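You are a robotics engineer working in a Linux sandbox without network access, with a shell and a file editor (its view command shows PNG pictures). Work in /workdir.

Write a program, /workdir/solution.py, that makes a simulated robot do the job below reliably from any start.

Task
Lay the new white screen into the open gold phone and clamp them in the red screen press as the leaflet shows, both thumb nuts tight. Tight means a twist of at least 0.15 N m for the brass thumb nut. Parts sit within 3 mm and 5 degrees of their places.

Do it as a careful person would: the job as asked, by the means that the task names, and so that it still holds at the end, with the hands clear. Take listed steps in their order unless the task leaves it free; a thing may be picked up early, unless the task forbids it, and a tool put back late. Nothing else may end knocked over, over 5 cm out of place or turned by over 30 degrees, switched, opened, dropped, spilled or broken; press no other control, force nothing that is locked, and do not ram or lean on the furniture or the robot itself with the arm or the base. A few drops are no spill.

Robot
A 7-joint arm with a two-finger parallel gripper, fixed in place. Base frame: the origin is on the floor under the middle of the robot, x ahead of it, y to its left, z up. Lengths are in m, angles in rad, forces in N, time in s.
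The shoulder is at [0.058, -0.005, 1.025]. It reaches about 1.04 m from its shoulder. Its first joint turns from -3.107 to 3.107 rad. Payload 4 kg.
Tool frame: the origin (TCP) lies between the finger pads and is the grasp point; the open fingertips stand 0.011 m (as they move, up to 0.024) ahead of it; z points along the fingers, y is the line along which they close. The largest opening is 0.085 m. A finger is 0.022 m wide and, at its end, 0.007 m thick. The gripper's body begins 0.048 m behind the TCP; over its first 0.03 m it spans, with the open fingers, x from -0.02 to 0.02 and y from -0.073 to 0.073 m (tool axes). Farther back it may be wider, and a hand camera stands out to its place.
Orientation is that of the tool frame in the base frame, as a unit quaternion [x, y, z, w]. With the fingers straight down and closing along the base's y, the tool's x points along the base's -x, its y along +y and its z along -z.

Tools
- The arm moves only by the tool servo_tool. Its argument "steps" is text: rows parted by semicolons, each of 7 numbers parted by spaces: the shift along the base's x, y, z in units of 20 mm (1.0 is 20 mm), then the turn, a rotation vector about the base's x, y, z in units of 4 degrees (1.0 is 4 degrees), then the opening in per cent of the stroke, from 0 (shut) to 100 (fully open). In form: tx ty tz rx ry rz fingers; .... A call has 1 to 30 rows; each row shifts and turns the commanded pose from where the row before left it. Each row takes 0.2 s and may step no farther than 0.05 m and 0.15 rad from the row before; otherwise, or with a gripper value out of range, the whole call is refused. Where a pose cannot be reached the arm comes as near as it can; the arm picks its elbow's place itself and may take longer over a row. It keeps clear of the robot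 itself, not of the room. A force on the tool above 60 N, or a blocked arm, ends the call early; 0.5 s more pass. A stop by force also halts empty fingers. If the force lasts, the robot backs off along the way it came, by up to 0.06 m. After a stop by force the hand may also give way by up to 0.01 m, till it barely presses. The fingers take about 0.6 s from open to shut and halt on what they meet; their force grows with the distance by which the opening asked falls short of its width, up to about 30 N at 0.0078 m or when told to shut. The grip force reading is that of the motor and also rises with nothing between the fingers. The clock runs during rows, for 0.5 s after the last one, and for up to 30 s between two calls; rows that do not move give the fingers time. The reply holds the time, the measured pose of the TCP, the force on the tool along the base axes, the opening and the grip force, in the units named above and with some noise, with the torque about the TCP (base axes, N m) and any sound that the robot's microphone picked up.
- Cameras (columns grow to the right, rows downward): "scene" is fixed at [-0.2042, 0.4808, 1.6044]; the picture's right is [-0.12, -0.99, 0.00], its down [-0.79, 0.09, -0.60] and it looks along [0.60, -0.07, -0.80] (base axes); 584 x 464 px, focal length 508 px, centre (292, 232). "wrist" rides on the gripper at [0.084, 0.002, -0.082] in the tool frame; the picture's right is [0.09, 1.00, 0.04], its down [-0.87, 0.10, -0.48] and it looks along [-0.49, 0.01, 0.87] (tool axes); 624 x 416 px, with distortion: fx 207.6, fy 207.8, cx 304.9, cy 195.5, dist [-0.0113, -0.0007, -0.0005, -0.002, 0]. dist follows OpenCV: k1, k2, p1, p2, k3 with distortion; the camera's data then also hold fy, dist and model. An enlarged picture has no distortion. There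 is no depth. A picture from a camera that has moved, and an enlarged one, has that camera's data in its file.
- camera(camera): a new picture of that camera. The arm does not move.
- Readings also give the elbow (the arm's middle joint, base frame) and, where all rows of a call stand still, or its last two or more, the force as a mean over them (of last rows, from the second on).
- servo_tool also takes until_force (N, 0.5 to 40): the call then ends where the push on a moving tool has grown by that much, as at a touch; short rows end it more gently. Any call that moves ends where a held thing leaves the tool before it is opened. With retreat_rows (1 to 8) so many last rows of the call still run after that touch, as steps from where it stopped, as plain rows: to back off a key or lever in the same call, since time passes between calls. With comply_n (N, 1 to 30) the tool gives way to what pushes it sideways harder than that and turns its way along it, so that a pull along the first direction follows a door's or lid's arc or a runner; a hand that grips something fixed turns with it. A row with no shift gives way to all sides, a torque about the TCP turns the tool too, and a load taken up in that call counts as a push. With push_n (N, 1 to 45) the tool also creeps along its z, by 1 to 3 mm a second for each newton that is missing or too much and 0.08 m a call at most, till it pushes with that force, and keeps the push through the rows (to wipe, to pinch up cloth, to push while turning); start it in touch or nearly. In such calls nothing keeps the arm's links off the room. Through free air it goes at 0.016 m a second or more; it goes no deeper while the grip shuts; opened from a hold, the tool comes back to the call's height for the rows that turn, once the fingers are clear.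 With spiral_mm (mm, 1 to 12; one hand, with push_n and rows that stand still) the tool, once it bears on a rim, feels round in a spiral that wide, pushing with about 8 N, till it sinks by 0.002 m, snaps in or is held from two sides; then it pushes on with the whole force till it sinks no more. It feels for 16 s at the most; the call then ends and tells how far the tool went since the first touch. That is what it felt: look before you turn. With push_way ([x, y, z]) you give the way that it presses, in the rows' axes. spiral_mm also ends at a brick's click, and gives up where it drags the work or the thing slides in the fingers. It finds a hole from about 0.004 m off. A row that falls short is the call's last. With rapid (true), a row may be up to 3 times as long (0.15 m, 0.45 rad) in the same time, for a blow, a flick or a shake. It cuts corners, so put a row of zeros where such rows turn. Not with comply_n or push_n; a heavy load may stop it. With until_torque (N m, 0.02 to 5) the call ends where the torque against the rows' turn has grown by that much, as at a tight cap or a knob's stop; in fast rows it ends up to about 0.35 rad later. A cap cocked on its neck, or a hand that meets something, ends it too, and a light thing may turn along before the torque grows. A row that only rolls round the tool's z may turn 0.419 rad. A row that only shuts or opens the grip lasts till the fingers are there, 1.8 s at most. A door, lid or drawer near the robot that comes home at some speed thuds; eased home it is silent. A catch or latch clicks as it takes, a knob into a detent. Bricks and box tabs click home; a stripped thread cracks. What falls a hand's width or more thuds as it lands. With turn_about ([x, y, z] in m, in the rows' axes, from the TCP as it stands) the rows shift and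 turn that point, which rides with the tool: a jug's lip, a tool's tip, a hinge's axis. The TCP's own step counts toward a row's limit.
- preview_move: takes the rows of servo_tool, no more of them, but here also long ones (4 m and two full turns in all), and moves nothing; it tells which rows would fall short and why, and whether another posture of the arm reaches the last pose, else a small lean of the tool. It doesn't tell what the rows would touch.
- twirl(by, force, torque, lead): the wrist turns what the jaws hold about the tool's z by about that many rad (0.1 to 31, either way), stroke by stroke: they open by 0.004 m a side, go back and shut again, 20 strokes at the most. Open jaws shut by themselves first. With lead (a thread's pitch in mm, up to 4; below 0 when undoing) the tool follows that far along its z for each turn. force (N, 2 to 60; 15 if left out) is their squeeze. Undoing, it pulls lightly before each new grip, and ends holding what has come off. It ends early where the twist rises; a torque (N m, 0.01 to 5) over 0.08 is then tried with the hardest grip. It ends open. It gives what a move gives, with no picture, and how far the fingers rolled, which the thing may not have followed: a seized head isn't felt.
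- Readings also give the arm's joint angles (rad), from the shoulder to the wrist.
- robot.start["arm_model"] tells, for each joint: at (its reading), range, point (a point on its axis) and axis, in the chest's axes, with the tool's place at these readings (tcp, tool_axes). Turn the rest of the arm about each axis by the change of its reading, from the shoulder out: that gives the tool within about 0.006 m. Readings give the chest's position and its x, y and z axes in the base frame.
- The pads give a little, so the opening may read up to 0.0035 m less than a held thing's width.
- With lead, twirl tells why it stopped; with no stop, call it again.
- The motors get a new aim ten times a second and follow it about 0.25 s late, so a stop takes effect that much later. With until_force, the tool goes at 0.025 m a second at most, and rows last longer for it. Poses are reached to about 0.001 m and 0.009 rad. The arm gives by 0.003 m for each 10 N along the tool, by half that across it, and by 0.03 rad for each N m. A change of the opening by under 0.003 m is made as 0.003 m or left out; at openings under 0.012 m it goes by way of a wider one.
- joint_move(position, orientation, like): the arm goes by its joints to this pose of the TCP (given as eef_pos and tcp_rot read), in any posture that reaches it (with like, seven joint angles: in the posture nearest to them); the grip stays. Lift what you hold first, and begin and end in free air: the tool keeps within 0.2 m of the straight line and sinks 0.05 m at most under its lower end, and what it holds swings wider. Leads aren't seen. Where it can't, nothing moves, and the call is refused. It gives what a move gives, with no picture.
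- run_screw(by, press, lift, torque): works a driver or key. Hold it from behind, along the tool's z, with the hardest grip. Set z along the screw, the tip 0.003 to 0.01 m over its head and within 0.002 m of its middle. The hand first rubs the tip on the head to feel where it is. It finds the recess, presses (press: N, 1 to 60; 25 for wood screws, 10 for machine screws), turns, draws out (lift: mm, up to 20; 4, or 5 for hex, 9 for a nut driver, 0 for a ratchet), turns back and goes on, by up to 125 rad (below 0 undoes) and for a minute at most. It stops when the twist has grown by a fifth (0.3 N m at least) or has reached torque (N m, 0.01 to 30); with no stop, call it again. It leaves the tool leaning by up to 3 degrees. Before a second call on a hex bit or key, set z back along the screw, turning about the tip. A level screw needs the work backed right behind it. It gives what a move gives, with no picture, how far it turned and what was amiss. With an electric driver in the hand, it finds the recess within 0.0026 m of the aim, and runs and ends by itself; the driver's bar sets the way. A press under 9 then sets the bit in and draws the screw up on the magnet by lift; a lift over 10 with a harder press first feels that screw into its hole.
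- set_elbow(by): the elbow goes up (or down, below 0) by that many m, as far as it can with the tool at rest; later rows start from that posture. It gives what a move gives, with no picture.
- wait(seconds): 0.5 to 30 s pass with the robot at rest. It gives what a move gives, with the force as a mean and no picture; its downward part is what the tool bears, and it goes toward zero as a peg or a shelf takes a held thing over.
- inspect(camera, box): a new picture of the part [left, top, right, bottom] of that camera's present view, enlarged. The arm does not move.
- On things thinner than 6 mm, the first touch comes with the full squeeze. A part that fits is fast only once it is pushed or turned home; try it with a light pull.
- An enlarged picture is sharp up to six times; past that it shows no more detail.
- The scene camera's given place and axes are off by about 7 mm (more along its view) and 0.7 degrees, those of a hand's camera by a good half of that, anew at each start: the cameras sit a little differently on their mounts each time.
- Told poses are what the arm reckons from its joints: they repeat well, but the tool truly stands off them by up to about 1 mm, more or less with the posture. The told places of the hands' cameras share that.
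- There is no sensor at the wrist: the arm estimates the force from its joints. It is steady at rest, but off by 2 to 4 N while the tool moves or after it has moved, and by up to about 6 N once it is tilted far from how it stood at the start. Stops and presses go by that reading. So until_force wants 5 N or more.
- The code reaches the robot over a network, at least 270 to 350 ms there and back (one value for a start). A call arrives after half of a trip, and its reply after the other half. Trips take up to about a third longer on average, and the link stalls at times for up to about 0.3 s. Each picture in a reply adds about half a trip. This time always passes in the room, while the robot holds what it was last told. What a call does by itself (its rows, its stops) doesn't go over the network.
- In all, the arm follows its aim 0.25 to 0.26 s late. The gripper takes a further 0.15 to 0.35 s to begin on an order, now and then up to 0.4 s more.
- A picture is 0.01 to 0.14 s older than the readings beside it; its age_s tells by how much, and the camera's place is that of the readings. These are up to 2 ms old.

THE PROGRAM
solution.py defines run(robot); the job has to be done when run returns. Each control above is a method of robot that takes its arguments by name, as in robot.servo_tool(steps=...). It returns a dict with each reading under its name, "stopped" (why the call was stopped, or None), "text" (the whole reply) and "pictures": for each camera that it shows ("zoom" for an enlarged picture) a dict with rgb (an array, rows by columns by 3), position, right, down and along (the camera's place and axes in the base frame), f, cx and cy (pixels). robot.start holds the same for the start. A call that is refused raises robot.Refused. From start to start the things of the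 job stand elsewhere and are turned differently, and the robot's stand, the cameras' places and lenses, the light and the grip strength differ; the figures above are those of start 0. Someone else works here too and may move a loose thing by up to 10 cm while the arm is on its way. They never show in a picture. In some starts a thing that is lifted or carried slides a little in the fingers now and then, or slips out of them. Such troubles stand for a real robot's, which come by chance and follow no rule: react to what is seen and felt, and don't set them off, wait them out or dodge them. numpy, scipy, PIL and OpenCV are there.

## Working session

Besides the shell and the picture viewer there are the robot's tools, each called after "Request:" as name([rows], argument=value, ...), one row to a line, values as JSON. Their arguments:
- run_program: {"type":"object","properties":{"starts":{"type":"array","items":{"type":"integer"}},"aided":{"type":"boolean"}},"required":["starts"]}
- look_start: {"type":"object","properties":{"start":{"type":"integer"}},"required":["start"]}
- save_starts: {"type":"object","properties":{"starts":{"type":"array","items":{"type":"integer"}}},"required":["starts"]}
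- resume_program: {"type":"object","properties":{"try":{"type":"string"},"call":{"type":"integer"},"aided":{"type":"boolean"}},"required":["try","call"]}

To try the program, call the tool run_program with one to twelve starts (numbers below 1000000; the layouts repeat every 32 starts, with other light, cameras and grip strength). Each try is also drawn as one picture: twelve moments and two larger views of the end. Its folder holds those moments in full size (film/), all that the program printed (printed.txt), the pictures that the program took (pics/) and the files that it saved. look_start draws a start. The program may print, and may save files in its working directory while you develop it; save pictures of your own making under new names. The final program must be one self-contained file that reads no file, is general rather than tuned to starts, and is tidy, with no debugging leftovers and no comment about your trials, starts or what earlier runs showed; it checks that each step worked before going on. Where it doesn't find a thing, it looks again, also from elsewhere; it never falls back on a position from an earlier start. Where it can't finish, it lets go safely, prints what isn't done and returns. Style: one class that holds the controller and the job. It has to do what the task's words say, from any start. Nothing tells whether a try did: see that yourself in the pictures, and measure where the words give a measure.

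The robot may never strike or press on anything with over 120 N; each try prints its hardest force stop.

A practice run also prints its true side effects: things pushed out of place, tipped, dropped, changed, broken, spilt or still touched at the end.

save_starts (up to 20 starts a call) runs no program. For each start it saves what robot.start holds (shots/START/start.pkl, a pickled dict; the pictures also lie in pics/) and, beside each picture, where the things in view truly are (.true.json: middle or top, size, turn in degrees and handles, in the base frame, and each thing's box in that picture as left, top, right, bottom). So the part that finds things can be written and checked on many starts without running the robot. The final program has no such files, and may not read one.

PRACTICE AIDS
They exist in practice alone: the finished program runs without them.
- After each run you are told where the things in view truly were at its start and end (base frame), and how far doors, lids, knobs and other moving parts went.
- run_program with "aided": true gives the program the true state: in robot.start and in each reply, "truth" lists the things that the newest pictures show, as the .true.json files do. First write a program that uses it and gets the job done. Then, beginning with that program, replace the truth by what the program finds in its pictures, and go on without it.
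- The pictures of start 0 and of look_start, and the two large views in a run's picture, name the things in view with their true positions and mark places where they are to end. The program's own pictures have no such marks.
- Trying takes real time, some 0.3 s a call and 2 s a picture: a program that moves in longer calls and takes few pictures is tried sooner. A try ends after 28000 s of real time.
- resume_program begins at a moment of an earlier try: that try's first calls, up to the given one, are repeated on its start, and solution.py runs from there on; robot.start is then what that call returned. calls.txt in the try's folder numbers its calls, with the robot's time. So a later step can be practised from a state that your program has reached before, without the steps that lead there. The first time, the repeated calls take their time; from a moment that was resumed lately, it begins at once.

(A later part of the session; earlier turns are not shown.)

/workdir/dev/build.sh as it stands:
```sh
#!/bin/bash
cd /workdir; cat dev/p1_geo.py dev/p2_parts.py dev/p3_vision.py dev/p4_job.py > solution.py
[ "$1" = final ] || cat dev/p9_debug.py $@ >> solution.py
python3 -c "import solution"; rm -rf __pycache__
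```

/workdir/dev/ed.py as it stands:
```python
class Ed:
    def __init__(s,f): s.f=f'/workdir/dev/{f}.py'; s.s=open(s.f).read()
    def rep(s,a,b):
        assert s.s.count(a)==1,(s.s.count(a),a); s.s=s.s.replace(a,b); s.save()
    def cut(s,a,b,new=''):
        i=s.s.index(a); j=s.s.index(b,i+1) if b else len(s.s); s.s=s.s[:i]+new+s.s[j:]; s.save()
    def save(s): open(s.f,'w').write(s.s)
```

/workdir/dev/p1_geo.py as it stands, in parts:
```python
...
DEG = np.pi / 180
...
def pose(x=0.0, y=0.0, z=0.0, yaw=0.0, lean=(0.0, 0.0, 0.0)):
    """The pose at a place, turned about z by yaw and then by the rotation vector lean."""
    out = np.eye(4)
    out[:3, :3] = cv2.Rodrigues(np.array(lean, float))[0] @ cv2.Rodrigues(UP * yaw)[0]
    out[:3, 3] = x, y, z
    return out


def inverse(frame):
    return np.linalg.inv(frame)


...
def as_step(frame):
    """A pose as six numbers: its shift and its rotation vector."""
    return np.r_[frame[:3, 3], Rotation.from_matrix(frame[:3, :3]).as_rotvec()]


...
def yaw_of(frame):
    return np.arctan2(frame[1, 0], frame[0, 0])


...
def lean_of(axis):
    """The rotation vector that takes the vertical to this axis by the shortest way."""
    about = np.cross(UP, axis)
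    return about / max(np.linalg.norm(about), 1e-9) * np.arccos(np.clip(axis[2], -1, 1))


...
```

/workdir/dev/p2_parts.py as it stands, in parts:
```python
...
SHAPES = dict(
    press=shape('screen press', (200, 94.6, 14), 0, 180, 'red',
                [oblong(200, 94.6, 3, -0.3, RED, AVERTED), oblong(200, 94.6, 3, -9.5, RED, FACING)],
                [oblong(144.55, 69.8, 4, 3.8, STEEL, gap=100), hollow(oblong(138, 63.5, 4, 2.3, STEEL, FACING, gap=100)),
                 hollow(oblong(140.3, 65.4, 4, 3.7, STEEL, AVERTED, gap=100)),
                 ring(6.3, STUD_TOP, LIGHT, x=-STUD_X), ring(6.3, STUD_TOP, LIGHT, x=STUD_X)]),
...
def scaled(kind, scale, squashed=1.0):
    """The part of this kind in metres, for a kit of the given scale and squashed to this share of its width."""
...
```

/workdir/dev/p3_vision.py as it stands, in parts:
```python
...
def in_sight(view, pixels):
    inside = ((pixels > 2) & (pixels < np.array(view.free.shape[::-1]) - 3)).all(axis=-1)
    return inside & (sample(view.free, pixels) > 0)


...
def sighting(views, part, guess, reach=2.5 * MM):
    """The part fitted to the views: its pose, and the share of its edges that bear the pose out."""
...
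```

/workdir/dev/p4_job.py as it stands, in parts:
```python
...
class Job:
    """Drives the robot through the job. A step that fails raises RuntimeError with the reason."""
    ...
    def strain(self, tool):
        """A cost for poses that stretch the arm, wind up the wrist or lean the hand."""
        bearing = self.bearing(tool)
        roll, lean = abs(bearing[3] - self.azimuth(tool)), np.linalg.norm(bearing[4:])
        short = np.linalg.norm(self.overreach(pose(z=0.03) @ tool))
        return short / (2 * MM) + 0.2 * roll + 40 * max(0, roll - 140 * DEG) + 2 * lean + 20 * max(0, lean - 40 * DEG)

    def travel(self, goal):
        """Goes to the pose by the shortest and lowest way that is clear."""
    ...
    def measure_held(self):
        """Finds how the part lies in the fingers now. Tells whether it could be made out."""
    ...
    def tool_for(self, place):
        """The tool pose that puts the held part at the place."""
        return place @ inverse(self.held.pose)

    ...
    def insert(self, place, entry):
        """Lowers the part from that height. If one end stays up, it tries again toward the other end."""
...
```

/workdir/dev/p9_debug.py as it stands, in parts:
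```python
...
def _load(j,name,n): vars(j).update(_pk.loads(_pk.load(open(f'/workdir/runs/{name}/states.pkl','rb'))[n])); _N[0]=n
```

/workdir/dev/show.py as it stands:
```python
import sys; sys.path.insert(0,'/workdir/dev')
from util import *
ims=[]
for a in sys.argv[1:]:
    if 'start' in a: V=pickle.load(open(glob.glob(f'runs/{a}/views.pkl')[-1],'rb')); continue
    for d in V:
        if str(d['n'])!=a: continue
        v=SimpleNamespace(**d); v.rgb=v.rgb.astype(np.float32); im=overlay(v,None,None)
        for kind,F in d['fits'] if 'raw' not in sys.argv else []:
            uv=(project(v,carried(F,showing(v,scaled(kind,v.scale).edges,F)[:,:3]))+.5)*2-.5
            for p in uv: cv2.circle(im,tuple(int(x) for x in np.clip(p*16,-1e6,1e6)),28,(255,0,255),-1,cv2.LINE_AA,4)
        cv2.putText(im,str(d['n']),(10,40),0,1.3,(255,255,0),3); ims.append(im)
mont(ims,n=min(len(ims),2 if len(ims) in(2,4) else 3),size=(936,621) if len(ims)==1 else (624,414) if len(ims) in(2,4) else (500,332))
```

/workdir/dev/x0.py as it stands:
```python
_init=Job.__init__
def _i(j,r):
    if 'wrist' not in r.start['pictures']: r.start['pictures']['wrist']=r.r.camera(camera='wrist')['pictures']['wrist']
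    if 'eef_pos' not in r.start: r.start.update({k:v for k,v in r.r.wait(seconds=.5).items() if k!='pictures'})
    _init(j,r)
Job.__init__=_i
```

```bash
cd /workdir; for d in runs/027_* runs/026_*; do echo "== $d"; grep 'measure_held' $d/dbg.txt | python3 -c "
import sys,re
last=None
for l in sys.stdin:
    m=re.match(r'\[(\d+)\] measure_held (\w+) \[(.*?)\]',l); n=int(m[1]); v=[float(x) for x in m[3].split()]
    if (abs(v[0])>2.2 or abs(v[4])>2.5) and m[2] not in('nut',) and (last is None or n-last>9): print('  ',l.strip()); last=n
"; done
```

```text
== runs/027_start1
== runs/027_start12
   [110] measure_held screen [-5.4 -0.2  3.4  0.  15.9  0.4] q1.00 w52.8/52.8
   [180] measure_held pad [-3.2  0.2  5.5 -0.3  3.8  0.1] q1.00 w49.7/49.7
== runs/027_start14
   [198] measure_held screen [ 4.  -0.4  3.5 -0.1 -7.9  0.1] q0.95 w53.6/53.3
== runs/027_start2
   [43] measure_held mould [ 3.3  0.1 11.7  0.1  1.2 -0. ] q0.85 w61.5/61.8
   [99] measure_held mould [ 3.6  0.4 11.8 -0.1  1.3 -0.4] q0.87 w61.5/61.8
   [115] measure_held mould [ 3.2 -0.3 11.8 -0.2  3.  -0.1] q0.85 w61.5/61.8
   [229] measure_held plate [ 9.   0.6  6.7 -0.7  0.1  0.1] q0.97 w58.7/58.7
== runs/027_start22
   [237] measure_held plate [  2.1   0.1   2.4  -1.6  -3.9 179.6] q1.00 w52.5/52.3
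== runs/027_start28
   [80] measure_held screen [-4.9 -0.   3.1 -0.2 11.6  0. ] q0.99 w48.8/48.5
   [100] measure_held pad [ 4.5  0.2  1.9 -0.2 15.8  0.2] q1.00 w45.2/45.2
== runs/027_start3
   [172] measure_held plate [  4.4   0.    4.   -0.    8.1 179.8] q0.99 w57.3/57.3
   [221] measure_held washer [-2.5 -0.1  3.7 -0.5  4.1  0.2] q1.00 w22.2/22.4
   [242] measure_held washer [-5.9  0.2  3.4 -1.1 12.3  0.1] q1.00 w20.7/22.4
   [253] measure_held washer [-5.4  0.3  4.5 -1.  12.2  0.1] q0.87 w20.7/22.4
== runs/027_start31
== runs/027_start4
== runs/027_start6
   [190] measure_held washer [ -5.2   0.3   3.3  -0.1   8.  -59.8] q1.00 w22.8/22.8
   [211] measure_held washer [ -1.9   0.1   3.9  -0.    4.1 -15.1] q1.00 w22.8/22.8
   [222] measure_held washer [ -2.    0.4   4.1  -0.1   3.9 -15.1] q0.97 w22.8/22.8
== runs/027_start8
   [172] measure_held washer [ -2.5   0.1   3.4   0.1   4.2 -15.2] q0.98 w20.8/20.9
== runs/027_start9
   [56] measure_held phone [12.1 -0.   6.  -0.3 -8.1 -0.2] q0.95 w57.6/58.2
== runs/026_start13
   [102] measure_held pad [ 9.5 -0.2  5.6 -0.3 -0.1  0.2] q1.00 w44.5/44.7
== runs/026_start17
== runs/026_start4
== runs/026_start9
   [56] measure_held phone [12.7  0.3  6.3  0.2 -8.1 -0.1] q0.95 w57.6/58.0
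   [68] measure_held phone [12.7 -0.   7.1  0.4 -9.2 -0.3] q0.98 w57.6/58.0Traceback (most recent call last):
  File "<string>", line 5, in <module>
    m=re.match(r'\[(\d+)\] measure_held (\w+) \[(.*?)\]',l); n=int(m[1]); v=[float(x) for x in m[3].split()]
                                                                   ~^^^
TypeError: 'NoneType' object is not subscriptable
Traceback (most recent call last):
  File "<string>", line 5, in <module>
    m=re.match(r'\[(\d+)\] measure_held (\w+) \[(.*?)\]',l); n=int(m[1]); v=[float(x) for x in m[3].split()]
                                                                   ~^^^
TypeError: 'NoneType' object is not subscriptable
```

```bash
cd /workdir; grep -v '^      \.' runs/027_start31/dbg.txt | sed -n '/lay_next screen/,/lay_next pad/p'; sed -n 70,82p runs/027_start31/calls.txt; python3 -c "
import pickle; print(list(pickle.load(open('runs/027_start31/states.pkl','rb'))))"; grep -n "_load" -A12 runs/021_start0/solution.py | tail -30
```

```text
[73] -- lay_next screen
[75] measure screen [-323.6  -27.5   -3.8    0.1   -0.    92.4] q0.99
[77] measure screen [-323.6  -27.6   -3.7    0.    -0.1   92.4] q0.98
[83] measure_held screen [ 0.4 -0.   4.2  0.2  0.3 -0.1] q0.88 w52.4/52.5
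[85] measure_held screen [ 0.1 -0.1  4.4  0.2  0.3 -0.1] q0.90 w52.4/52.5
[87] check_press [0.1 0.2 0. ] d0.2 [0.83, 1.0] 
[89] feel [-0.2  0.6 17.9  0.1  0.2 -0. ] False [-0.9, -1.0, 4.6]
[90] measure_held screen [ 0.1  0.1  4.4  0.2  0.3 -0.1] q1.00 w52.4/52.5
[93] measure screen [   1.2    0.    15.7    0.2    0.3 -180. ] q1.00
[93] -- lay_next pad
70 131.1 s inspect
71 133.4 s servo_tool
72 135.0 s servo_tool
73 135.3 s inspect
74 140.3 s servo_tool
75 140.6 s inspect
76 142.4 s servo_tool
77 142.8 s inspect
78 144.5 s servo_tool
79 146.3 s servo_tool
80 147.9 s servo_tool
81 149.6 s servo_tool
82 151.2 s servo_tool
[20, 36, 46, 56, 73, 83, 93, 103, 113, 123, 133, 143, 158, 168, 179, 189, 200, 210, 221, 231, 243]
955:def _load(j,name,n): vars(j).update(_pk.loads(_pk.load(open(f'/workdir/runs/{name}/states.pkl','rb'))[n])); _N[0]=n
956-_init=Job.__init__
957-def _i(j,r):
958-    if 'wrist' not in r.start['pictures']: r.start['pictures']['wrist']=r.r.camera(camera='wrist')['pictures']['wrist']
959-    if 'eef_pos' not in r.start: r.start.update({k:v for k,v in r.r.wait(seconds=.5).items() if k!='pictures'})
960-    _init(j,r)
961-Job.__init__=_i
962-def _x(j):
963:    _load(j,'019_start0',301); r=j.robot; part=scaled('nut',j.scale)
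964-    def turn(s):
965-        t=r.camera(camera='wrist')['truth']; c=j.on_press(s*STUD_X,50)[:3,3]
966-        return [[v for k,v in x.items() if 'turn' in k] for x in t if 'nut' in x['name']]
967-    for s,way in((-1,-1),(1,1)):
968-        G=j.press@pose(s*STUD_X*j.scale*MM,0,.0587-part.depth+fingertip(part.size[1]),(90+way*60)*DEG)@FINGERS_DOWN
969-        j.opening=.045; j.travel(G@pose(z=-.022)); j.move(G,pace=.01); j.set_fingers(.031); j.set_fingers(.018)
970-        _log('T',s,j.reading['grip_force'],j.reading['moment'],turn(s))
971-        for a in range(4):
972-            o=[]
973-            for i in range(10):
974-                G=G@pose(yaw=way*(2 if a==0 else 4)*DEG); j.follow([G,G,G]); o.append(j.reading['moment'][2])
975-            _log('T',o,j.reading['grip_force'],j.reading['wrist_force'],turn(s))
```

```bash
cd /workdir; grep -v '^      \.' runs/027_start2/dbg.txt | grep -v '^        [wnbps]' | sed -n '1,/lay_next screen/p' | cut -c1-220
```

```text
[18] adjust [0.94, 1.0, 1.0, 1.0, 0.99, 0.99]
[20] measure_press [array([423. , 244.8])] [-1.4  0.3  6.4  0.2  0.  -0.2] [402.9 395.4 790.3] -39.77 0.9942
[20] -- lay_next mould
[26] survey (None,) 
        mould [-151.2  -28.6    4.1   -0.1    0.3   90.1] q1.00 
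[28] measure mould [-152.1  -28.7    3.2   -0.1   -0.    90. ] q1.00
[30] measure mould [-152.4  -29.     3.     0.     0.    90. ] q1.00
[36] measure_held mould [-0.3 -0.2 10.8  0.1  0.2 -0.2] q0.93 w61.5/61.8
[38] measure_held mould [-0.2  0.2 11.   0.4  0.  -0.2] q0.98 w61.5/61.8
[40] check_press [-0.5  0.1 -0. ] d0.5 [0.78, 0.8] 
[42] feel [ 0.1  0.3 11.2  0.2  0.1  0. ] True [-0.9, -0.9, 1.3]
[43] measure_held mould [ 3.3  0.1 11.7  0.1  1.2 -0. ] q0.85 w61.5/61.8
[45] feel [ 0.3 -0.1 12.3 -0.3 -0.   0.1] True [-1.3, 0.0, -0.2]
[46] rub [ 0.2 -0.8 12.  -0.2  0.1  0.2] [-2.5, -0.5, 2.5]
[47] feel [ 0.2 -1.1 11.7  0.   0.4 -0. ] True [-1.3, -0.5, 0.0]
[48] measure_held mould [ 6.7  0.3 12.7  0.2  0.9 -0.2] q0.81 w61.5/61.8
[50] feel [ 0.9  0.2 13.4 -0.  -0.2 -0. ] True [-3.1, 0.1, 0.4]
[51] rub [ 0.9 -0.2 13.4 -0.1 -0.4 -0.2] [-2.9, -0.2, 4.8]
[52] feel [ 0.9 -0.3 13.2  0.2 -0.   0.1] True [-2.5, 0.4, 1.1]
[53] rub [ 0.8  1.  13.3  0.2 -0.3 -0. ] [-1.7, -1.6, 3.2]
[54] feel [ 1.1  0.9 13.4 -0.1  0.1 -0.1] True [-1.8, -2.4, 2.1]
[55] rub [ 1.1  1.2 13.2  0.1  0.1 -0.3] [-0.2, -1.6, 2.7]
[56] feel [ 1.2  1.  13.1  0.3  0.1 -0.3] True [-1.0, -1.8, -0.1]
[57] measure_held mould [ 0.5  0.1 12.   0.1  2.3 -0.1] q0.91 w61.5/61.8
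[59] feel [ 1.3 -0.1 13.  -0.5 -0.3  0.3] True [-0.3, -0.3, 1.5]
[60] rub [ 1.4 -0.1 12.9 -0.4 -0.1  0.2] [-0.8, 0.8, 3.0]
[61] feel [ 1.5 -0.4 12.7 -0.1  0.1  0.1] True [-0.6, 0.4, 0.9]
[62] rub [ 0.9 -0.1 12.6  0.   0.   0.2] [-0.4, -0.7, 3.2]
[63] feel [ 1.  -0.3 12.5  0.1  0.2  0.1] True [-1.4, -0.1, 1.5]
[64] rub [ 1.3  0.8 12.4  0.1 -0.2  0.2] [-2.0, -0.6, 3.4]
[65] feel [ 1.3  0.8 12.3  0.1  0.   0.2] False [-3.1, -0.5, 8.3]
[66] measure_held mould [-0.3  0.2 11.8  0.1  1.7 -0.2] q0.95 w61.5/61.8
[66] FAIL put it does not go down into its place
[66] -- let_go 
[69] feel [-152.8  -27.9    3.4   -0.1   -0.    89.6] True [-1.3, -2.0, 0.6]
[71] -- lay_next mould
[72]    > stops so far: 1 / stopped in row 9: the arm was blocked (arm near the robot's body); the commanded pose is now the measured one | 
[72] FAIL move the arm was stopped: stopped in row 9: the arm was blocked (arm near the robot's body); the commanded pose is now the measured one
[72] -- let_go 
[74] -- lay_next mould
[80] survey (None,) 
        mould [-153.3  -28.1    3.5    0.    -0.3   89.5] q1.00 
[82] measure mould [-152.6  -27.4    3.1   -0.1    0.2   89.6] q1.00
[84] measure mould [-152.8  -27.7    3.    -0.     0.1   89.6] q1.00
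[90] measure_held mould [-0.5  0.2 10.4 -0.3 -0.1 -0.3] q0.95 w61.5/61.8
[92] measure_held mould [ 0.2  0.2 10.8 -0.1  0.1 -0.2] q0.98 w61.5/61.8
[94] measure_held mould [ 0.   0.4 10.4 -0.1 -0.  -0.3] q0.98 w61.5/61.8
[96] check_press [-0.3  0.2  0. ] d0.3 [0.76, 0.82] 
[98] feel [ 0.3  0.1 10.4 -0.1  0.1  0.2] True [0.0, 1.2, -0.1]
[99] measure_held mould [ 3.6  0.4 11.8 -0.1  1.3 -0.4] q0.87 w61.5/61.8
[101] feel [ 3.1  0.2 12.1  0.  -0.1 -0.4] True [2.6, -1.1, -1.6]
[102] rub [ 2.9  0.2 12.1 -0.1 -0.2 -0.3] [3.1, -2.4, 0.1]
[103] feel [ 2.8  0.4 12.1  0.  -0.4 -0.2] True [-0.1, -0.4, -1.4]
[104] rub [ 2.8  0.1 12.1  0.1  0.  -0.2] [1.3, -1.2, 1.4]
[105] feel [ 2.8  0.1 12.   0.  -0.  -0.1] False [2.1, -2.5, 6.0]
[106] measure_held mould [ 4.4  0.2 11.8 -0.1  2.8 -0.2] q0.84 w61.5/61.8
[108] feel [ 3.  -0.2 12.7  0.   0.   0.1] True [-0.6, -0.9, 0.1]
[109] rub [ 3.  -0.3 12.7  0.   0.   0.1] [0.4, -0.2, 2.1]
[110] feel [ 3.  -0.3 12.7  0.   0.   0.1] True [0.5, 0.2, -0.2]
[111] rub [ 3.2  0.4 12.7  0.   0.   0.2] [0.3, -0.1, 3.4]
[112] feel [ 3.1  0.1 12.7  0.   0.   0.1] True [-1.2, -0.7, 0.3]
[113] rub [ 4.3  0.8 12.6  0.   0.   0.1] [0.5, -0.3, 3.0]
[114] feel [ 4.4  0.5 12.6  0.   0.   0.1] True [-0.8, -0.4, -0.7]
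[115] measure_held mould [ 3.2 -0.3 11.8 -0.2  3.  -0.1] q0.85 w61.5/61.8
[117] feel [ 2.5 -0.4 12.7 -0.2 -0.  -0.2] True [-1.6, -0.1, -0.2]
[118] rub [ 2.1 -0.8 12.4 -0.1  0.  -0.2] [-1.4, 0.4, 2.4]
[119] feel [ 2.  -1.2 12.3 -0.1  0.3 -0.2] True [-1.6, 0.1, -0.2]
[120] rub [ 3.  -0.1 12.6 -0.1 -0.2 -0. ] [-1.2, -0.6, 3.7]
[121] feel [ 3.2 -0.2 12.6 -0.1 -0.2 -0.1] True [-1.1, -0.9, 0.3]
[122] rub [ 3.  -0.1 12.5  0.1  0.2  0. ] [1.2, 0.3, 2.7]
[123] feel [ 3.  -0.2 12.5  0.1  0.1  0. ] True [-0.4, -0.4, 0.2]
[124] measure_held mould [ 3.4  0.1 11.9 -0.3  3.3  0.1] q0.86 w61.5/61.8
[124] FAIL put it does not go down into its place
[124] -- let_go 
[127] feel [-152.9  -29.6    3.3    0.1   -0.1   90.3] True [-1.8, -1.2, -0.4]
[129] -- lay_next mould
[135] survey (None,) 
        mould [-153.6  -33.3    3.4   -0.1   -0.4   90.2] q1.00 
[137] measure mould [-152.6  -32.3    3.1   -0.1    0.    90.2] q1.00
[139] measure mould [-152.7  -32.7    2.8    0.1   -0.    90.2] q0.95
[145] measure_held mould [ 0.1 -0.  10.4  0.  -0.1 -0.3] q0.99 w61.5/61.8
[147] measure_held mould [-0.1  0.2 10.3  0.3 -0.1 -0.3] q0.99 w61.5/61.8
[149] check_press [-0.6  0.3  0. ] d0.7 [0.76, 0.83] 
[151] feel [ 0.2  0.1 10.5  0.1 -0.  -0.3] True [-0.5, -0.3, 0.9]
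[152] measure_held mould [-0.6  0.2 10.7  0.4 -0.  -0.3] q0.85 w61.5/61.8
[155] measure mould [ -0.1  -0.1  10.9   0.    0.3 179.9] q0.95
[155] -- lay_next phone
[157] measure phone [233.5 -40.5   0.4   0.1  -0.   82. ] q1.00
[159] measure phone [233.5 -40.6   0.3   0.1   0.   82. ] q1.00
[165] measure_held phone [ 0.1  0.3  5.6 -0.4  0.1 -0.2] q0.95 w56.5/56.9
[167] measure_held phone [-0.  -0.   5.5 -0.3  0.2 -0.1] q1.00 w56.5/56.9
[169] check_press [-0.6  0.2 -0. ] d0.6 [0.81, 0.93] 
[171] feel [-0.5  0.2 15.8 -0.  -0.   0. ] True [-1.9, -1.2, -0.7]
[172] rub [-0.7 -0.7 14.7 -0.1  0.4 -0.1] [-1.8, -0.6, 1.5]
[173] feel [-0.6 -0.3 14.  -0.1  0.4 -0.1] False [-3.9, -0.9, 4.8]
[174] measure_held phone [-0.  -0.2  5.8 -0.2 -0.2 -0.2] q1.00 w56.5/56.9
[177] measure phone [-0.8 -0.2 14.4  0.   0.  -0.2] q0.98
[177] -- lay_next screen
```

```bash
cd /workdir; python3 dev/show.py 027_start2 38 43 152 155
```

```text
(no output)
```

View /workdir/v/a.png

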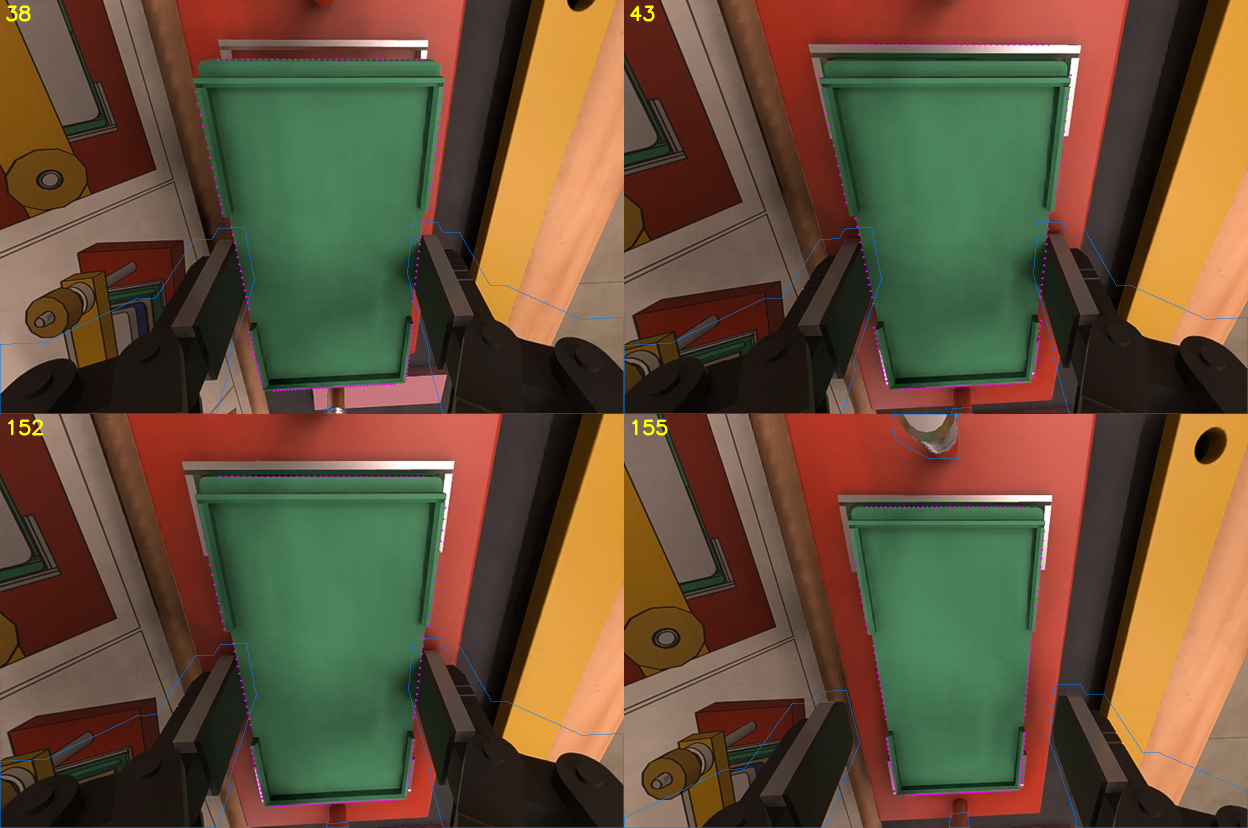

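```bash
cd /workdir; cat > dev/x1.py <<'E'
def _x(j):
    _load(j,'027_start31',83)
    a=pose(z=.02)@j.aim
    b=j.tool_for(j.press@pose(-.1,-.03,.08,0))
    if j.strain(b)>j.strain(b@pose(yaw=np.pi)): b=b@pose(yaw=np.pi)
    for i in range(8):
        j.travel(b); j.travel(a); j.measure_held()
Job.run=_x
E
dev/build.sh dev/x0.py dev/x1.py; grep '^      \.\(6[7-9]\|7[0-7]\) ' runs/027_start2/dbg.txt | cut -c1-150; python3 -c "
import pickle; s=pickle.load(open('shots/2/start.pkl','rb')); print(s['arm_model'], s['chest position'], s['elbow'],s['pictures']['scene']['position'])"
```

```text
      .67 servo_tool  t139.5 p[402.9 394.  844.3] F[-1.6, -0.6, -0.5] M[0.27, -0.09, 0.12] w61.5 g8.4 j7 -1.436
      .68 servo_tool  t144.6 p[267.3 472.  820.1] F[-1.6, 0.0, -0.8] M[0.15, -0.27, 0.01] w61.5 g8.6 j7 -0.415
      .69 servo_tool {'until_force': 6.0} t147.9 p[267.8 471.7 800.6] F[-1.3, -2.0, 0.6] M[0.26, -0.18, 0.12] w61.5 g8.7 j7 -0.421
      .70 servo_tool  t149.4 p[267.8 471.8 800.6] F[-1.4, -1.8, 0.3] M[0.26, -0.2, 0.12] w73.5 g0.0 j7 -0.421
      .71 servo_tool  t151.1 p[267.7 471.5 825.5] F[-1.2, 0.2, -0.6] M[0.1, -0.08, 0.04] w73.5 g0.0 j7 -0.414
      .72 servo_tool  t153.7 p[137.2 499.3 973.5] F[-1.0, 0.6, -1.0] M[0.09, -0.22, 0.04] w85.3 g0.0 j7 -0.977
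      .73 servo_tool  t155.0 p[137.5 499.6 972.5] F[-0.9, 0.4, -1.2] M[0.16, -0.23, 0.09] w85.3 g0.0 j7 -0.974
      .74 servo_tool  t156.6 p[130.9 490.3 995. ] F[-1.9, -1.1, 0.1] M[0.11, -0.22, -0.11] w85.3 g0.1 j7 -0.96
      .75 servo_tool  t157.9 p[128.3 502.3 984.4] F[-0.8, 0.3, -0.3] M[0.05, -0.23, -0.01] w85.3 g0.0 j7 -1.03
      .77 servo_tool  t164.2 p[335.5 329.3 985.4] F[-1.8, 0.1, -0.2] M[0.0, -0.15, -0.03] w85.3 g0.0 j7 0.229
{'at': [1.65946, 0.29025, 0.01518, 1.3816, -0.00454, 1.46765, 1.49767], 'range': [[-3.05433, 3.05433], [-2.19911, 2.19911], [-3.05433, 3.05433], [0.03491, 2.53073], [-3.05433, 3.05433], [-2.04204, 2.04204], [-3.05433, 3.05433]], 'point': [[0.06, 0.0, -0.1284], [0.0654, 0.0005, 0.0], [0.0664, 0.061, 0.2016], [0.0547, 0.1205, 0.4031], [0.0331, 0.3268, 0.3821], [0.0251, 0.4319, 0.3714], [0.0249, 0.4323, 0.204]], 'axis': [[0.0, 0.0, 1.0], [-0.9961, -0.0885, 0.0], [0.0253, -0.2851, -0.9582], [-0.9973, -0.074, -0.0044], [0.0732, -0.9922, 0.1008], [-0.9973, -0.0735, 0.0001], [0.0002, -0.0021, 1.0]], 'slides': [False, False, False, False, False, False, False], 'tcp': [0.0249, 0.4326, 0.0619], 'tool_axes': [[-1.0, -0.0005, 0.0002], [-0.0005, 1.0, 0.0021], [-0.0002, 0.0021, -1.0]]} [-0.0, -0.0, 1.0247] [0.0549, 0.1209, 1.4279] [ 0.5068 -0.1864  1.6284]
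```

Request:
resume_program(try="027_start31", call=83, aided=true)

```text
start 31: the program ran to its end; ended at 216 s after 27 calls; force stops 0; side effects: sp screen is still touched; picture: runs/028_start31/film.png
truly, at the start (base frame, m): green silicone mould middle [0.39, 0.402, 0.786], turned 39.0 degrees; open gold phone middle [0.576, 0.153, 0.785], turned -134.0 degrees; new white screen middle [0.284, 0.534, 0.782], turned 41.0 degrees; blue foam pad middle [0.335, 0.47, 0.785], turned 30.0 degrees; silver pressure plate middle [0.636, 0.092, 0.784], turned 56.0 degrees; yellow cross bar middle [0.444, 0.247, 0.785], turned -51.0 degrees; white washer middle [0.704, 0.071, 0.784], turned 145.0 degrees; white washer middle [0.735, 0.035, 0.784], turned 99.0 degrees; brass thumb nut middle [0.398, 0.227, 0.776], turned 174.0 degrees; brass thumb nut middle [0.695, -0.01, 0.781], turned 28.0 degrees; long black board middle [0.487, 0.282, 0.775], turned -51.0 degrees; red screen press middle [0.508, 0.3, 0.812], turned -51.0 degrees
truly, at the end (base frame, m): green silicone mould middle [0.509, 0.299, 0.794], turned -51.0 degrees; open gold phone middle [0.509, 0.299, 0.798], turned -51.0 degrees; new white screen middle [0.284, 0.535, 0.822], turned 42.0 degrees; blue foam pad middle [0.335, 0.47, 0.785], turned 30.0 degrees; yellow cross bar middle [0.444, 0.247, 0.785], turned -51.0 degrees; brass thumb nut middle [0.398, 0.227, 0.776], turned 174.0 degrees; brass thumb nut middle [0.695, -0.01, 0.781], turned 28.0 degrees; white phone middle [0.413, 0.66, 0.772], turned 39.0 degrees; charger lead plug middle [0.356, 0.795, 0.771], turned 39.0 degrees; charger lead middle [0.436, 0.774, 0.771]; warming plate dial middle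 [0.521, 0.748, 0.804], turned to 159.3 degrees (shut 0.0, open 180.0); long black board middle [0.487, 0.282, 0.775], turned -51.0 degrees; red screen press middle [0.508, 0.3, 0.812], turned -51.0 degrees; leaflet middle [0.612, 0.429, 0.901], turned -51.0 degrees; screen warming plate middle [0.576, 0.816, 0.812], turned -51.0 degrees; battery tester middle [0.709, 0.635, 0.809], turned -51.0 degrees
truly, parts that move: ultrasonic bath start key slides from 0 (shut) to 1 (open) mm: -0 at the start, -0 to -0 on the way, -0 at the end; warming plate switch turns from -14 (shut) to 14 (open) degrees: -14 at the start, -14 to -14 on the way, -14 at the end; warming plate dial turns from 0 (shut) to 180 (open) degrees: 159.3 at the start, 159.3 to 159.3 on the way, 159.3 at the end
```

```bash
cd /workdir; grep -v '^      \.' runs/028_start31/dbg.txt | cut -c1-150; python3 -c "
import pickle; T=pickle.load(open('runs/028_start31/truth.pkl','rb')); print(len(T)); print(T[0][0],T[0][1]); [print(t) for t in T[0][2]]; [print(t) for t in T[-2][2] if 'press' in t['name']]"
```

```text
[86] measure_held screen [ 0.5 -0.   5.1  0.2  0.2 -0. ] q0.88 w52.4/52.5
[89] measure_held screen [ 0.3 -0.2  4.3  0.2  0.3 -0. ] q0.88 w52.4/52.5
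[92] measure_held screen [ 0.5  0.2  4.4  0.2  0.3 -0. ] q0.88 w52.4/52.5
[95] measure_held screen [-0.1  0.4  4.9  0.2  0.2  0. ] q0.88 w52.4/52.5
[98] measure_held screen [-0.1  0.4  4.   0.2  0.3 -0.1] q0.88 w52.4/52.5
[101] measure_held screen [ 0.6 -0.2  4.9  0.2  0.3  0.1] q0.88 w52.4/52.5
[104] measure_held screen [0.2 0.1 4.8 0.2 0.2 0.1] q0.88 w52.4/52.5
[107] measure_held screen [0.3 0.1 4.6 0.3 0.3 0. ] q0.88 w52.4/52.5
[109] END 214.7 cpu 1
26
84 servo_tool
{'name': 'green silicone mould', 'centre': [0.509, 0.299, 0.794], 'size': [0.134, 0.061, 0.01], 'yaw': -51.0, 'tilt': 0, 'foot_top_z': [0.789, 0.799]}
{'name': 'open gold phone', 'centre': [0.509, 0.299, 0.798], 'size': [0.122, 0.056, 0.007], 'yaw': -51.0, 'tilt': 0, 'foot_top_z': [0.795, 0.802]}
{'name': 'new white screen', 'centre': [0.422, 0.36, 0.866], 'size': [0.118, 0.053, 0.003], 'yaw': 128.0, 'tilt': 1, 'foot_top_z': [0.864, 0.869]}
{'name': 'blue foam pad', 'centre': [0.335, 0.47, 0.785], 'size': [0.122, 0.056, 0.008], 'yaw': 30.0, 'tilt': 0, 'foot_top_z': [0.781, 0.789]}
{'name': 'silver pressure plate', 'centre': [0.636, 0.092, 0.784], 'size': [0.126, 0.058, 0.006], 'yaw': 56.0, 'tilt': 0, 'foot_top_z': [0.781, 0.787]}
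{'name': 'yellow cross bar', 'centre': [0.444, 0.247, 0.785], 'size': [0.196, 0.025, 0.008], 'yaw': -51.0, 'tilt': 0, 'foot_top_z': [0.781, 0.789]}
{'name': 'white washer', 'centre': [0.704, 0.071, 0.784], 'size': [0.023, 0.023, 0.005], 'yaw': 145.0, 'tilt': 0, 'foot_top_z': [0.781, 0.786]}
{'name': 'white washer', 'centre': [0.735, 0.035, 0.784], 'size': [0.023, 0.023, 0.005], 'yaw': 99.0, 'tilt': 0, 'foot_top_z': [0.781, 0.786]}
{'name': 'brass thumb nut', 'centre': [0.398, 0.227, 0.776], 'size': [0.029, 0.029, 0.014], 'yaw': 174.0, 'tilt': 0, 'foot_top_z': [0.768, 0.783]}
{'name': 'brass thumb nut', 'centre': [0.695, -0.01, 0.781], 'size': [0.029, 0.029, 0.014], 'yaw': 28.0, 'tilt': 0, 'foot_top_z': [0.774, 0.789]}
{'name': 'red screen press', 'centre': [0.508, 0.3, 0.812], 'size': [0.196, 0.093, 0.076], 'yaw': -51.0, 'tilt': 0, 'foot_top_z': [0.774, 0.85]}
{'name': 'long black board', 'centre': [0.487, 0.282, 0.775], 'size': [0.752, 0.157, 0.013], 'yaw': -51.0, 'tilt': 0, 'foot_top_z': [0.768, 0.781]}
{'name': 'leaflet', 'centre': [0.612, 0.429, 0.901], 'size': [0.42, 0.193, 0.265], 'yaw': -51.0, 'tilt': 0, 'foot_top_z': [0.768, 1.034]}
{'name': 'white phone', 'centre': [0.413, 0.66, 0.772], 'size': [0.072, 0.007, 0.147], 'yaw': 39.0, 'tilt': 90, 'foot_top_z': [0.768, 0.776]}
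{'name': 'warming plate switch', 'centre': [0.558, 0.711, 0.804], 'handles': [[0.556, 0.709, 0.803]], 'moves': 'turns', 'axis': [-0.63, 0.78, 0.0], 'pivot': [0.56, 0.712, 0.805], 'now': -14.0, 'shut_open': [-14.0, 14.0]}
{'name': 'battery tester', 'centre': [0.709, 0.635, 0.809], 'size': [0.168, 0.211, 0.082], 'yaw': -51.0, 'tilt': 0, 'foot_top_z': [0.768, 0.851]}
{'name': 'red screen press', 'centre': [0.508, 0.3, 0.812], 'size': [0.196, 0.093, 0.076], 'yaw': -51.0, 'tilt': 0, 'foot_top_z': [0.774, 0.85]}
```

```bash
cd /workdir; for s in 6 12; do grep -v '^      \.' runs/027_start$s/dbg.txt | grep -v '^        [wnbp]' | sed -n '/lay_next screen/,/lay_next pad/p' | grep -v 'FAIL\|let_go\|survey\|check_press' | cut -c1-100; done; grep -v '^      \.' runs/027_start22/dbg.txt | grep -v '^        [wnbps]' | sed -n '/\[9[0-9]\]/,/lay_next phone/p;/lay_next plate/,/lay_next bar/p' | grep -v 'let_go\|survey\|check_press' | cut -c1-100
```

```text
[72] -- lay_next screen
[74] measure screen [-320.3  -26.3   -3.9    0.     0.    99. ] q0.97
[76] measure screen [-320.5  -26.3   -4.     0.    -0.1   99. ] q0.94
[82] measure_held screen [-0.4  0.1  4.4 -0.1 -0.3  0.2] q0.94 w52.8/52.9
[83]    > stopped in row 22: the held thing left the tool; the commanded pose is now the measured on
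[85] -- lay_next screen
        screen [ -0.7 -75.    4.5   0.    0.1   2. ] q0.99 
[93] measure screen [  -1.   -74.9    4.4   -0.     0.  -177.8] q0.98
[95] measure screen [  -0.9  -75.1    4.2   -0.     0.  -177.9] q0.98
[101] measure_held screen [   0.1    0.1    4.     0.     0.1 -179.9] q0.93 w52.8/52.9
[103] measure phone [-1.1 -0.3 14.1  0.  -0.1  0.1] q0.89
[105] measure_held screen [   0.2   -0.3    4.4   -0.     0.  -179.8] q0.91 w52.8/52.9
[109] feel [   0.3    0.3   17.7   -0.     0.  -179.9] False [0.8, 2.7, 2.0]
[110] measure_held screen [  -0.1   -0.1    4.    -0.     0.1 -179.9] q1.00 w52.8/52.9
[113] measure screen [-0.3  1.2 16.   1.8  0.   0. ] q1.00
[113] -- lay_next pad
[86] -- lay_next screen
        screen [-328.3  -32.2   -3.3   -0.5   -0.2   84.4] q1.00 
[102] measure screen [-328.3  -31.9   -3.6   -0.1   -0.1   84.4] q1.00
[104] measure screen [-328.2  -31.7   -3.9   -0.1   -0.    84.4] q1.00
[110] measure_held screen [-5.4 -0.2  3.4  0.  15.9  0.4] q1.00 w52.8/52.8
[111]    > stopped in row 10: the held thing left the tool; the commanded pose is now the measured o
[113] -- lay_next screen
        screen [-238.6  -83.     4.7    0.2    0.2  111.6] q1.00 
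[121] measure screen [-239.1  -82.5    4.5   -0.1   -0.2  111.6] q0.97
[123] measure screen [-239.2  -82.4    4.4   -0.1   -0.1  111.7] q0.91
[129] measure_held screen [-0.4  0.1  4.3  0.2  0.1 -0. ] q0.96 w53.2/52.8
[131] measure phone [-0.7 -0.5 13.9 -0.2 -0.1 -0.1] q0.99
[132]    > stopped in row 10: the held thing left the tool; the commanded pose is now the measured o
[134] -- lay_next screen
        screen [  1.4  -3.6  15.7   0.3   0.6 172. ] q1.00 
[150] measure screen [  1.   -3.4  16.9  -0.1  -0.1 172. ] q0.96
[152] measure screen [  1.1  -3.6  17.1  -0.1  -0.1 172. ] q0.98
[158] measure_held screen [0.4 0.3 3.1 0.3 0.2 0.3] q0.94 w53.2/52.8
[160] measure phone [-1.  -0.6 14.3 -0.   0.  -0.2] q0.90
[162] measure_held screen [0.2 0.4 2.8 0.3 0.2 0.1] q0.93 w53.2/52.8
[166] feel [  -0.6    0.8   16.6    0.    -0.1 -179.8] False [-2.0, 0.1, 0.4]
[167] measure_held screen [0.3 0.2 3.4 0.3 0.1 0.2] q0.95 w53.2/52.8
[170] measure screen [ 0.6  0.3 16.1  1.5 -0.1  0.6] q0.93
[170] -- lay_next pad
        mould [-155.8  -28.8    3.9   -0.3    0.6   90.4] q1.00 
[93] measure mould [-156.   -28.3    3.5   -0.    -0.    90.2] q1.00
[95] measure mould [-156.   -28.7    3.1    0.1   -0.1   90.2] q0.99
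[100]    > stopped in row 4: the held thing left the tool; the commanded pose is now the measured on
[100] FAIL move it slipped from the fingers
[102] -- lay_next mould
        mould [-156.3  -28.3    4.9   -0.5   -1.6   90.3] q1.00 
[110] measure mould [-155.6  -28.6    3.5    0.    -0.2   90.4] q0.91
[112] measure mould [-155.7  -28.8    3.4    0.    -0.    90.4] q1.00
[118] measure_held mould [ 0.7 -0.2  8.6 -0.1  0.7  0. ] q0.99 w55.3/55.1
[120] measure_held mould [ 0.5 -0.   9.3 -0.2  0.9  0.1] q0.99 w55.3/55.1
[122] measure_held mould [ 0.6  0.   9.2 -0.1  0.9  0.1] q0.99 w55.3/55.1
[126] feel [ 0.8  0.  10.2 -0.1 -0.  -0.1] True [0.1, -2.1, 3.1]
[127] measure_held mould [-0.5  0.   8.8 -0.2  0.6  0.2] q0.94 w55.3/55.1
[130] measure mould [  0.2   0.    9.7  -0.    0.1 180. ] q0.99
[130] -- lay_next phone
[192] -- lay_next plate
[194] measure plate [239.  -25.2  -0.1   0.    0.   82.5] q1.00
[196] measure plate [239.2 -25.5  -0.1   0.1   0.   82.5] q1.00
[202] measure_held plate [ 0.2 -0.4  5.2 -0.  -0.1  0.1] q1.00 w52.5/52.3
[203]    > stopped in row 13: the held thing left the tool; the commanded pose is now the measured o
[203] FAIL move it slipped from the fingers
[205] -- lay_next plate
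[221] measure plate [ 107.6 -114.    -0.3   21.5    9.7   33.8] q1.00
[223] measure plate [ 107.7 -113.8   -0.1   21.6    9.7   33.7] q1.00
[223] -- push_flat 
[229] measure plate [ 115.5 -146.5  -11.9    7.     0.1 -158. ] q1.00
[231] measure plate [ 115.8 -146.8  -11.7    7.1    0.1 -158.1] q1.00
[234]    > mean force: [-2.12, -2.83, 7.24] / stopped in row 2: the held thing left the tool; the co
[237] measure_held plate [  2.1   0.1   2.4  -1.6  -3.9 179.6] q1.00 w52.5/52.3
[239] measure pad [  -1.8    0.6   20.7    0.5   -0.5 -179.9] q0.99
[241] measure_held plate [  2.2   0.2   2.9  -1.5  -3.9 179.8] q1.00 w52.5/52.3
[245] feel [ -0.2   0.9  26.7   0.2  -0.1 179.8] True [1.1, 1.2, 4.0]
[246] measure_held plate [  2.4   0.1   2.9  -1.6  -3.9 179.8] q1.00 w52.5/52.3
[249] measure plate [ 0.2  0.9 27.  -0.  -0.  -0.3] q1.00
[249] -- lay_next bar
```

```bash
cd /workdir; python3 dev/show.py 027_start14 192 211 232 249 027_start3 149 027_start12 108
```

```text
(no output)
```

View /workdir/v/a.png

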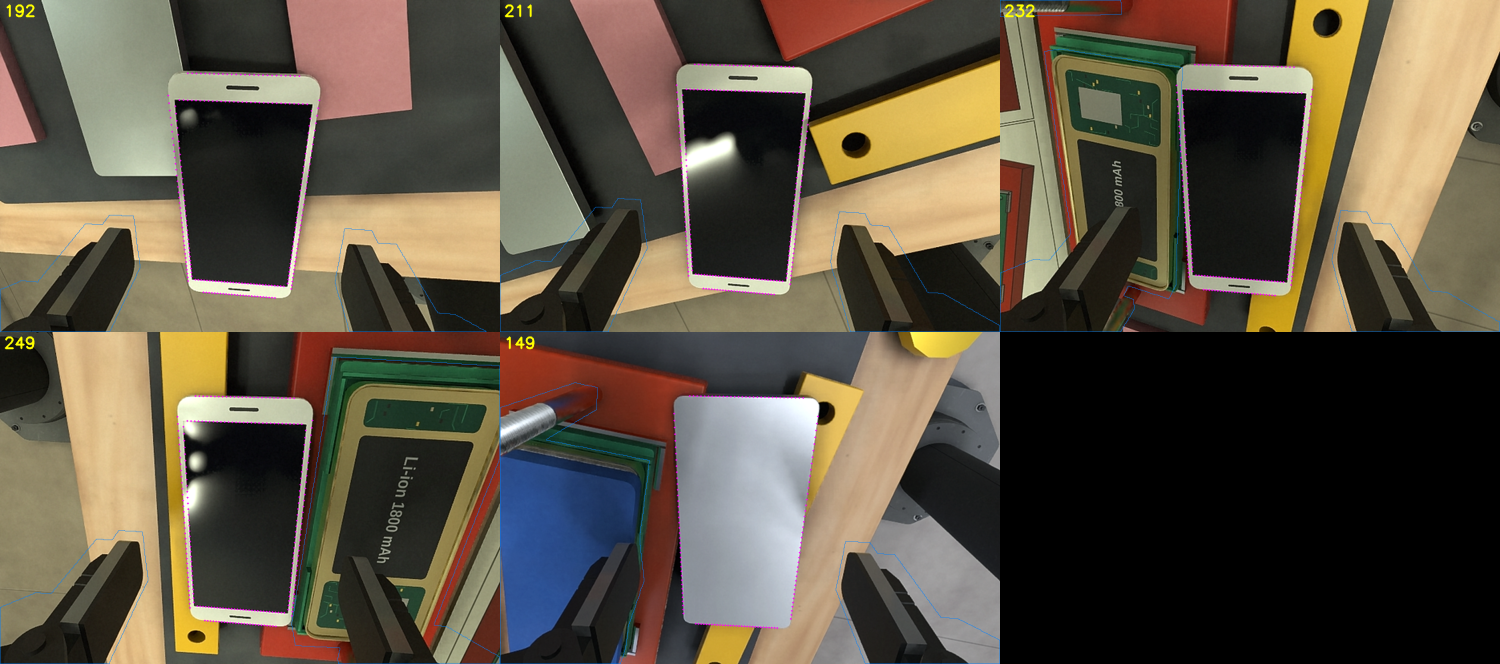

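```bash
cd /workdir; cat > dev/reg.py <<'E'
import sys; sys.path.insert(0,'/workdir/dev')
from util import *
# refits every saved fit; usage reg.py OUT [OLD] 
R={}
for f in sorted(glob.glob('runs/02[67]_*/views.pkl')):
    for d in pickle.load(open(f,'rb')):
        v=SimpleNamespace(**d); v.rgb=v.rgb.astype(np.float32)
        for kind,F in d['fits'] if len(d['fits'])==1 else []:
            if kind=='press': continue
            sq=d['w']/scaled(kind,v.scale).size[1] if kind=='pad' and d['w']<scaled(kind,v.scale).size[1] else 1
            s=sighting([v],scaled(kind,v.scale,sq),F); R[f.split('/')[1],d['n'],kind]=(s.pose,s.share)
pickle.dump(R,open(sys.argv[1],'wb'))
if len(sys.argv)>2:
    O=pickle.load(open(sys.argv[2],'rb'))
    for kind in SHAPES:
        ks=[k for k in R if k[2]==kind and k in O]
        if not ks: continue
        D=np.array([as_step(inverse(O[k][0])@R[k][0])*[1e3,1e3,1e3,57,57,57] for k in ks]); a=np.array([[O[k][1],R[k][1]] for k in ks])
        print(kind,len(ks),D.std(0),a.mean(0),a.min(0),[(k[0][4:],k[1],round(float(R[k][1]),2)) for k,x in zip(ks,a) if x[1]<x[0]-.08][:12])
E
python3 dev/reg.py /tmp/r0.pkl; python3 - <<'E'
import sys; sys.path.insert(0,'dev')
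from ed import Ed
e=Ed('p3_vision')
e.rep("""    peaks = (strength == ndimage.maximum_filter1d(strength, 5, axis=1)) & in_sight(view, line)
""","""    inside = np.roll(profile, 5, axis=1)
    own = abs((inside * colour).sum(axis=2)) >= 0.2 * np.linalg.norm(inside, axis=2) * colour.any(axis=2)
    peaks = (strength == ndimage.maximum_filter1d(strength, 5, axis=1)) & own & in_sight(view, line)
""")
e.rep("""        shares = 0.96, 0.8 if part.kind == 'press' else 0.5
""","""        shares = 0.85 if part.kind == 'phone' else 0.96, 0.8 if part.kind == 'press' else 0.5
""")
E
python3 dev/reg.py /tmp/r1.pkl /tmp/r0.pkl
```

```text
mould 137 [0.54 0.05 0.21 0.03 0.23 0.06] [0.96 0.95] [0.81 0.66] [('start14', 124, 0.81), ('start2', 48, 0.66), ('start2', 106, 0.75)]
phone 123 [0. 0. 0. 0. 0. 0.] [0.93 0.98] [0.   0.73] []
screen 121 [0. 0. 0. 0. 0. 0.] [0.96 0.96] [0.88 0.88] []
pad 92 [0.01 0.   0.   0.   0.   0.  ] [0.98 0.98] [0.85 0.85] []
plate 97 [0. 0. 0. 0. 0. 0.] [1. 1.] [0.94 0.94] []
bar 87 [0. 0. 0. 0. 0. 0.] [0.96 0.96] [0.83 0.83] []
washer 215 [0. 0. 0. 0. 0. 0.] [0.99 0.99] [0.81 0.81] []
nut 207 [0. 0. 0. 0. 0. 0.] [0.95 0.95] [0. 0.] []
```

```bash
cd /workdir; cat > /tmp/a.py <<'E'
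import sys; sys.path.insert(0,'/workdir/dev')
from util import *
R=pickle.load(open('/tmp/r1.pkl','rb'))
for f in sorted(glob.glob('runs/02[7]_*/views.pkl')):
    for d in pickle.load(open(f,'rb')):
        k=(f.split('/')[1],d['n'],sys.argv[1])
        if k in R:
            L=inverse(d['press'])@R[k][0]; l=lean_of(L[:3,2])/DEG
            if np.hypot(*L[:2,3])<.01 and d['w']>scaled(k[2],d['scale']).size[1]+.002: print(k[0],k[1],np.r_[L[:2,3]*1e3,L[2,3]*1e3/d['scale'],l[:2]],round(R[k][1],2),'cam',(inverse(d['press'])@d['pose'])[:2,3]*1e3, round(yaw_of(L)/DEG))
E
for k in mould phone screen; do echo $k; python3 /tmp/a.py $k; done; python3 dev/show.py 027_start6 113 raw
```

```text
mould
027_start1 46 [ 0.05  0.83 11.61  1.42 -0.  ] 0.99 cam [-76.87  -0.41] 0
027_start12 57 [-0.32  0.66 10.73 -0.02 -0.13] 0.91 cam [-78.69   1.48] 0
027_start14 48 [ 0.58  0.04 11.33 -0.29 -1.02] 0.91 cam [-80.98   5.12] -180
027_start14 131 [ 0.5  -0.07 11.55 -0.27 -1.11] 0.92 cam [-83.72   4.61] -180
027_start14 133 [ 0.65  0.05 11.5  -0.29 -0.96] 0.91 cam [-83.71   4.61] -180
027_start2 155 [-0.12 -0.05 10.91  0.    0.28] 0.95 cam [76.88 -4.52] 180
027_start22 130 [ 0.2   0.02 10.91 -0.03  0.09] 0.99 cam [81.85  1.43] 180
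027_start28 50 [ 0.63  0.26 10.47  0.19 -0.08] 0.99 cam [-82.71   0.13] 0
027_start3 46 [ 0.25 -0.02 10.43 -0.08  0.12] 0.93 cam [86.32  4.88] 0
027_start31 46 [-0.47  0.34 11.14  0.11  0.09] 0.93 cam [76.19 -7.03] -180
027_start4 52 [-0.68 -0.46 10.81 -0.07 -0.04] 0.93 cam [89.1   2.11] 0
027_start6 48 [-0.12  0.57 10.48 -0.11  0.12] 0.98 cam [81.01  2.48] -180
027_start8 46 [-0.65  0.19 10.93  0.06  1.01] 0.95 cam [79.37  0.16] 0
027_start9 46 [-0.4  -0.09 10.84 -0.09 -0.09] 0.93 cam [-78.21   0.59] 0
phone
027_start1 66 [ 0.28  0.7  14.5  -0.26  0.07] 1.0 cam [77.16  0.55] 0
027_start12 86 [-0.97 -0.2  14.24 -0.12 -0.02] 0.98 cam [-77.57   1.58] 0
027_start14 169 [-1.25 -0.83 15.14 -0.24 -0.61] 1.0 cam [-81.27   3.96] 0
027_start2 177 [-0.78 -0.21 14.52  0.04  0.04] 0.98 cam [76.41 -4.4 ] 0
027_start22 152 [-0.65  0.63 14.32 -0.11 -0.05] 1.0 cam [-83.95  -1.98] 0
027_start28 70 [-0.59 -0.   14.53 -0.02 -0.04] 0.98 cam [-84.09   1.53] 0
027_start3 70 [-0.73  0.51 14.38  0.13 -0.  ] 1.0 cam [-85.79  -5.04] 0
027_start31 73 [-0.46  0.07 14.59 -0.08  0.04] 1.0 cam [-73.57   8.51] 0
027_start4 76 [ 0.19  0.14 14.47 -0.    0.05] 0.99 cam [91.61  1.17] 0
027_start6 72 [-0.98 -0.3  14.47 -0.09 -0.05] 1.0 cam [80.9   0.15] 0
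027_start8 77 [-0.63  0.27 14.05  0.09 -0.12] 1.0 cam [-77.81  -1.45] 0
027_start9 68 [-0.31  0.8  14.41 -0.02 -0.07] 0.98 cam [83.57 -0.34] 0
screen
027_start1 86 [ 0.84  0.41 15.06 -0.21 -0.21] 1.0 cam [-78.02  -0.06] 0
027_start12 150 [ 0.96 -3.43 17.13 -0.13 -0.09] 0.96 cam [-103.1    12.88] 172
027_start12 152 [ 1.11 -3.6  17.34 -0.14 -0.11] 0.98 cam [-79.77  10.67] 172
027_start12 170 [ 0.62  0.32 16.3   1.55 -0.06] 0.93 cam [-81.42   1.9 ] 1
027_start2 199 [-0.29 -0.25 15.74  0.17 -0.28] 1.0 cam [-75.93   4.34] 180
027_start22 172 [ 0.9   0.88 15.34 -0.32 -0.23] 1.0 cam [-83.32  -2.78] 0
027_start28 90 [ 1.08 -0.07 15.34 -0.01  0.25] 1.0 cam [62.58 -0.75] 0
027_start3 106 [ 1.1   0.73 15.91  0.12 -0.08] 1.0 cam [-86.48  -5.22] -180
027_start31 93 [ 1.21  0.05 15.99  0.2   0.32] 1.0 cam [75.31 -7.35] -180
027_start4 96 [-0.82  0.75 16.5  -0.18  0.67] 1.0 cam [-91.73  -1.15] 0
027_start6 113 [-0.3   1.2  16.19  1.77  0.04] 1.0 cam [80.52  1.75] 0
027_start8 101 [ 1.51  0.63 15.14 -0.   -0.29] 1.0 cam [-81.34   0.22] 0
027_start9 88 [ 0.84  0.52 15.11  0.07  0.39] 1.0 cam [78.98  0.7 ] 180
```

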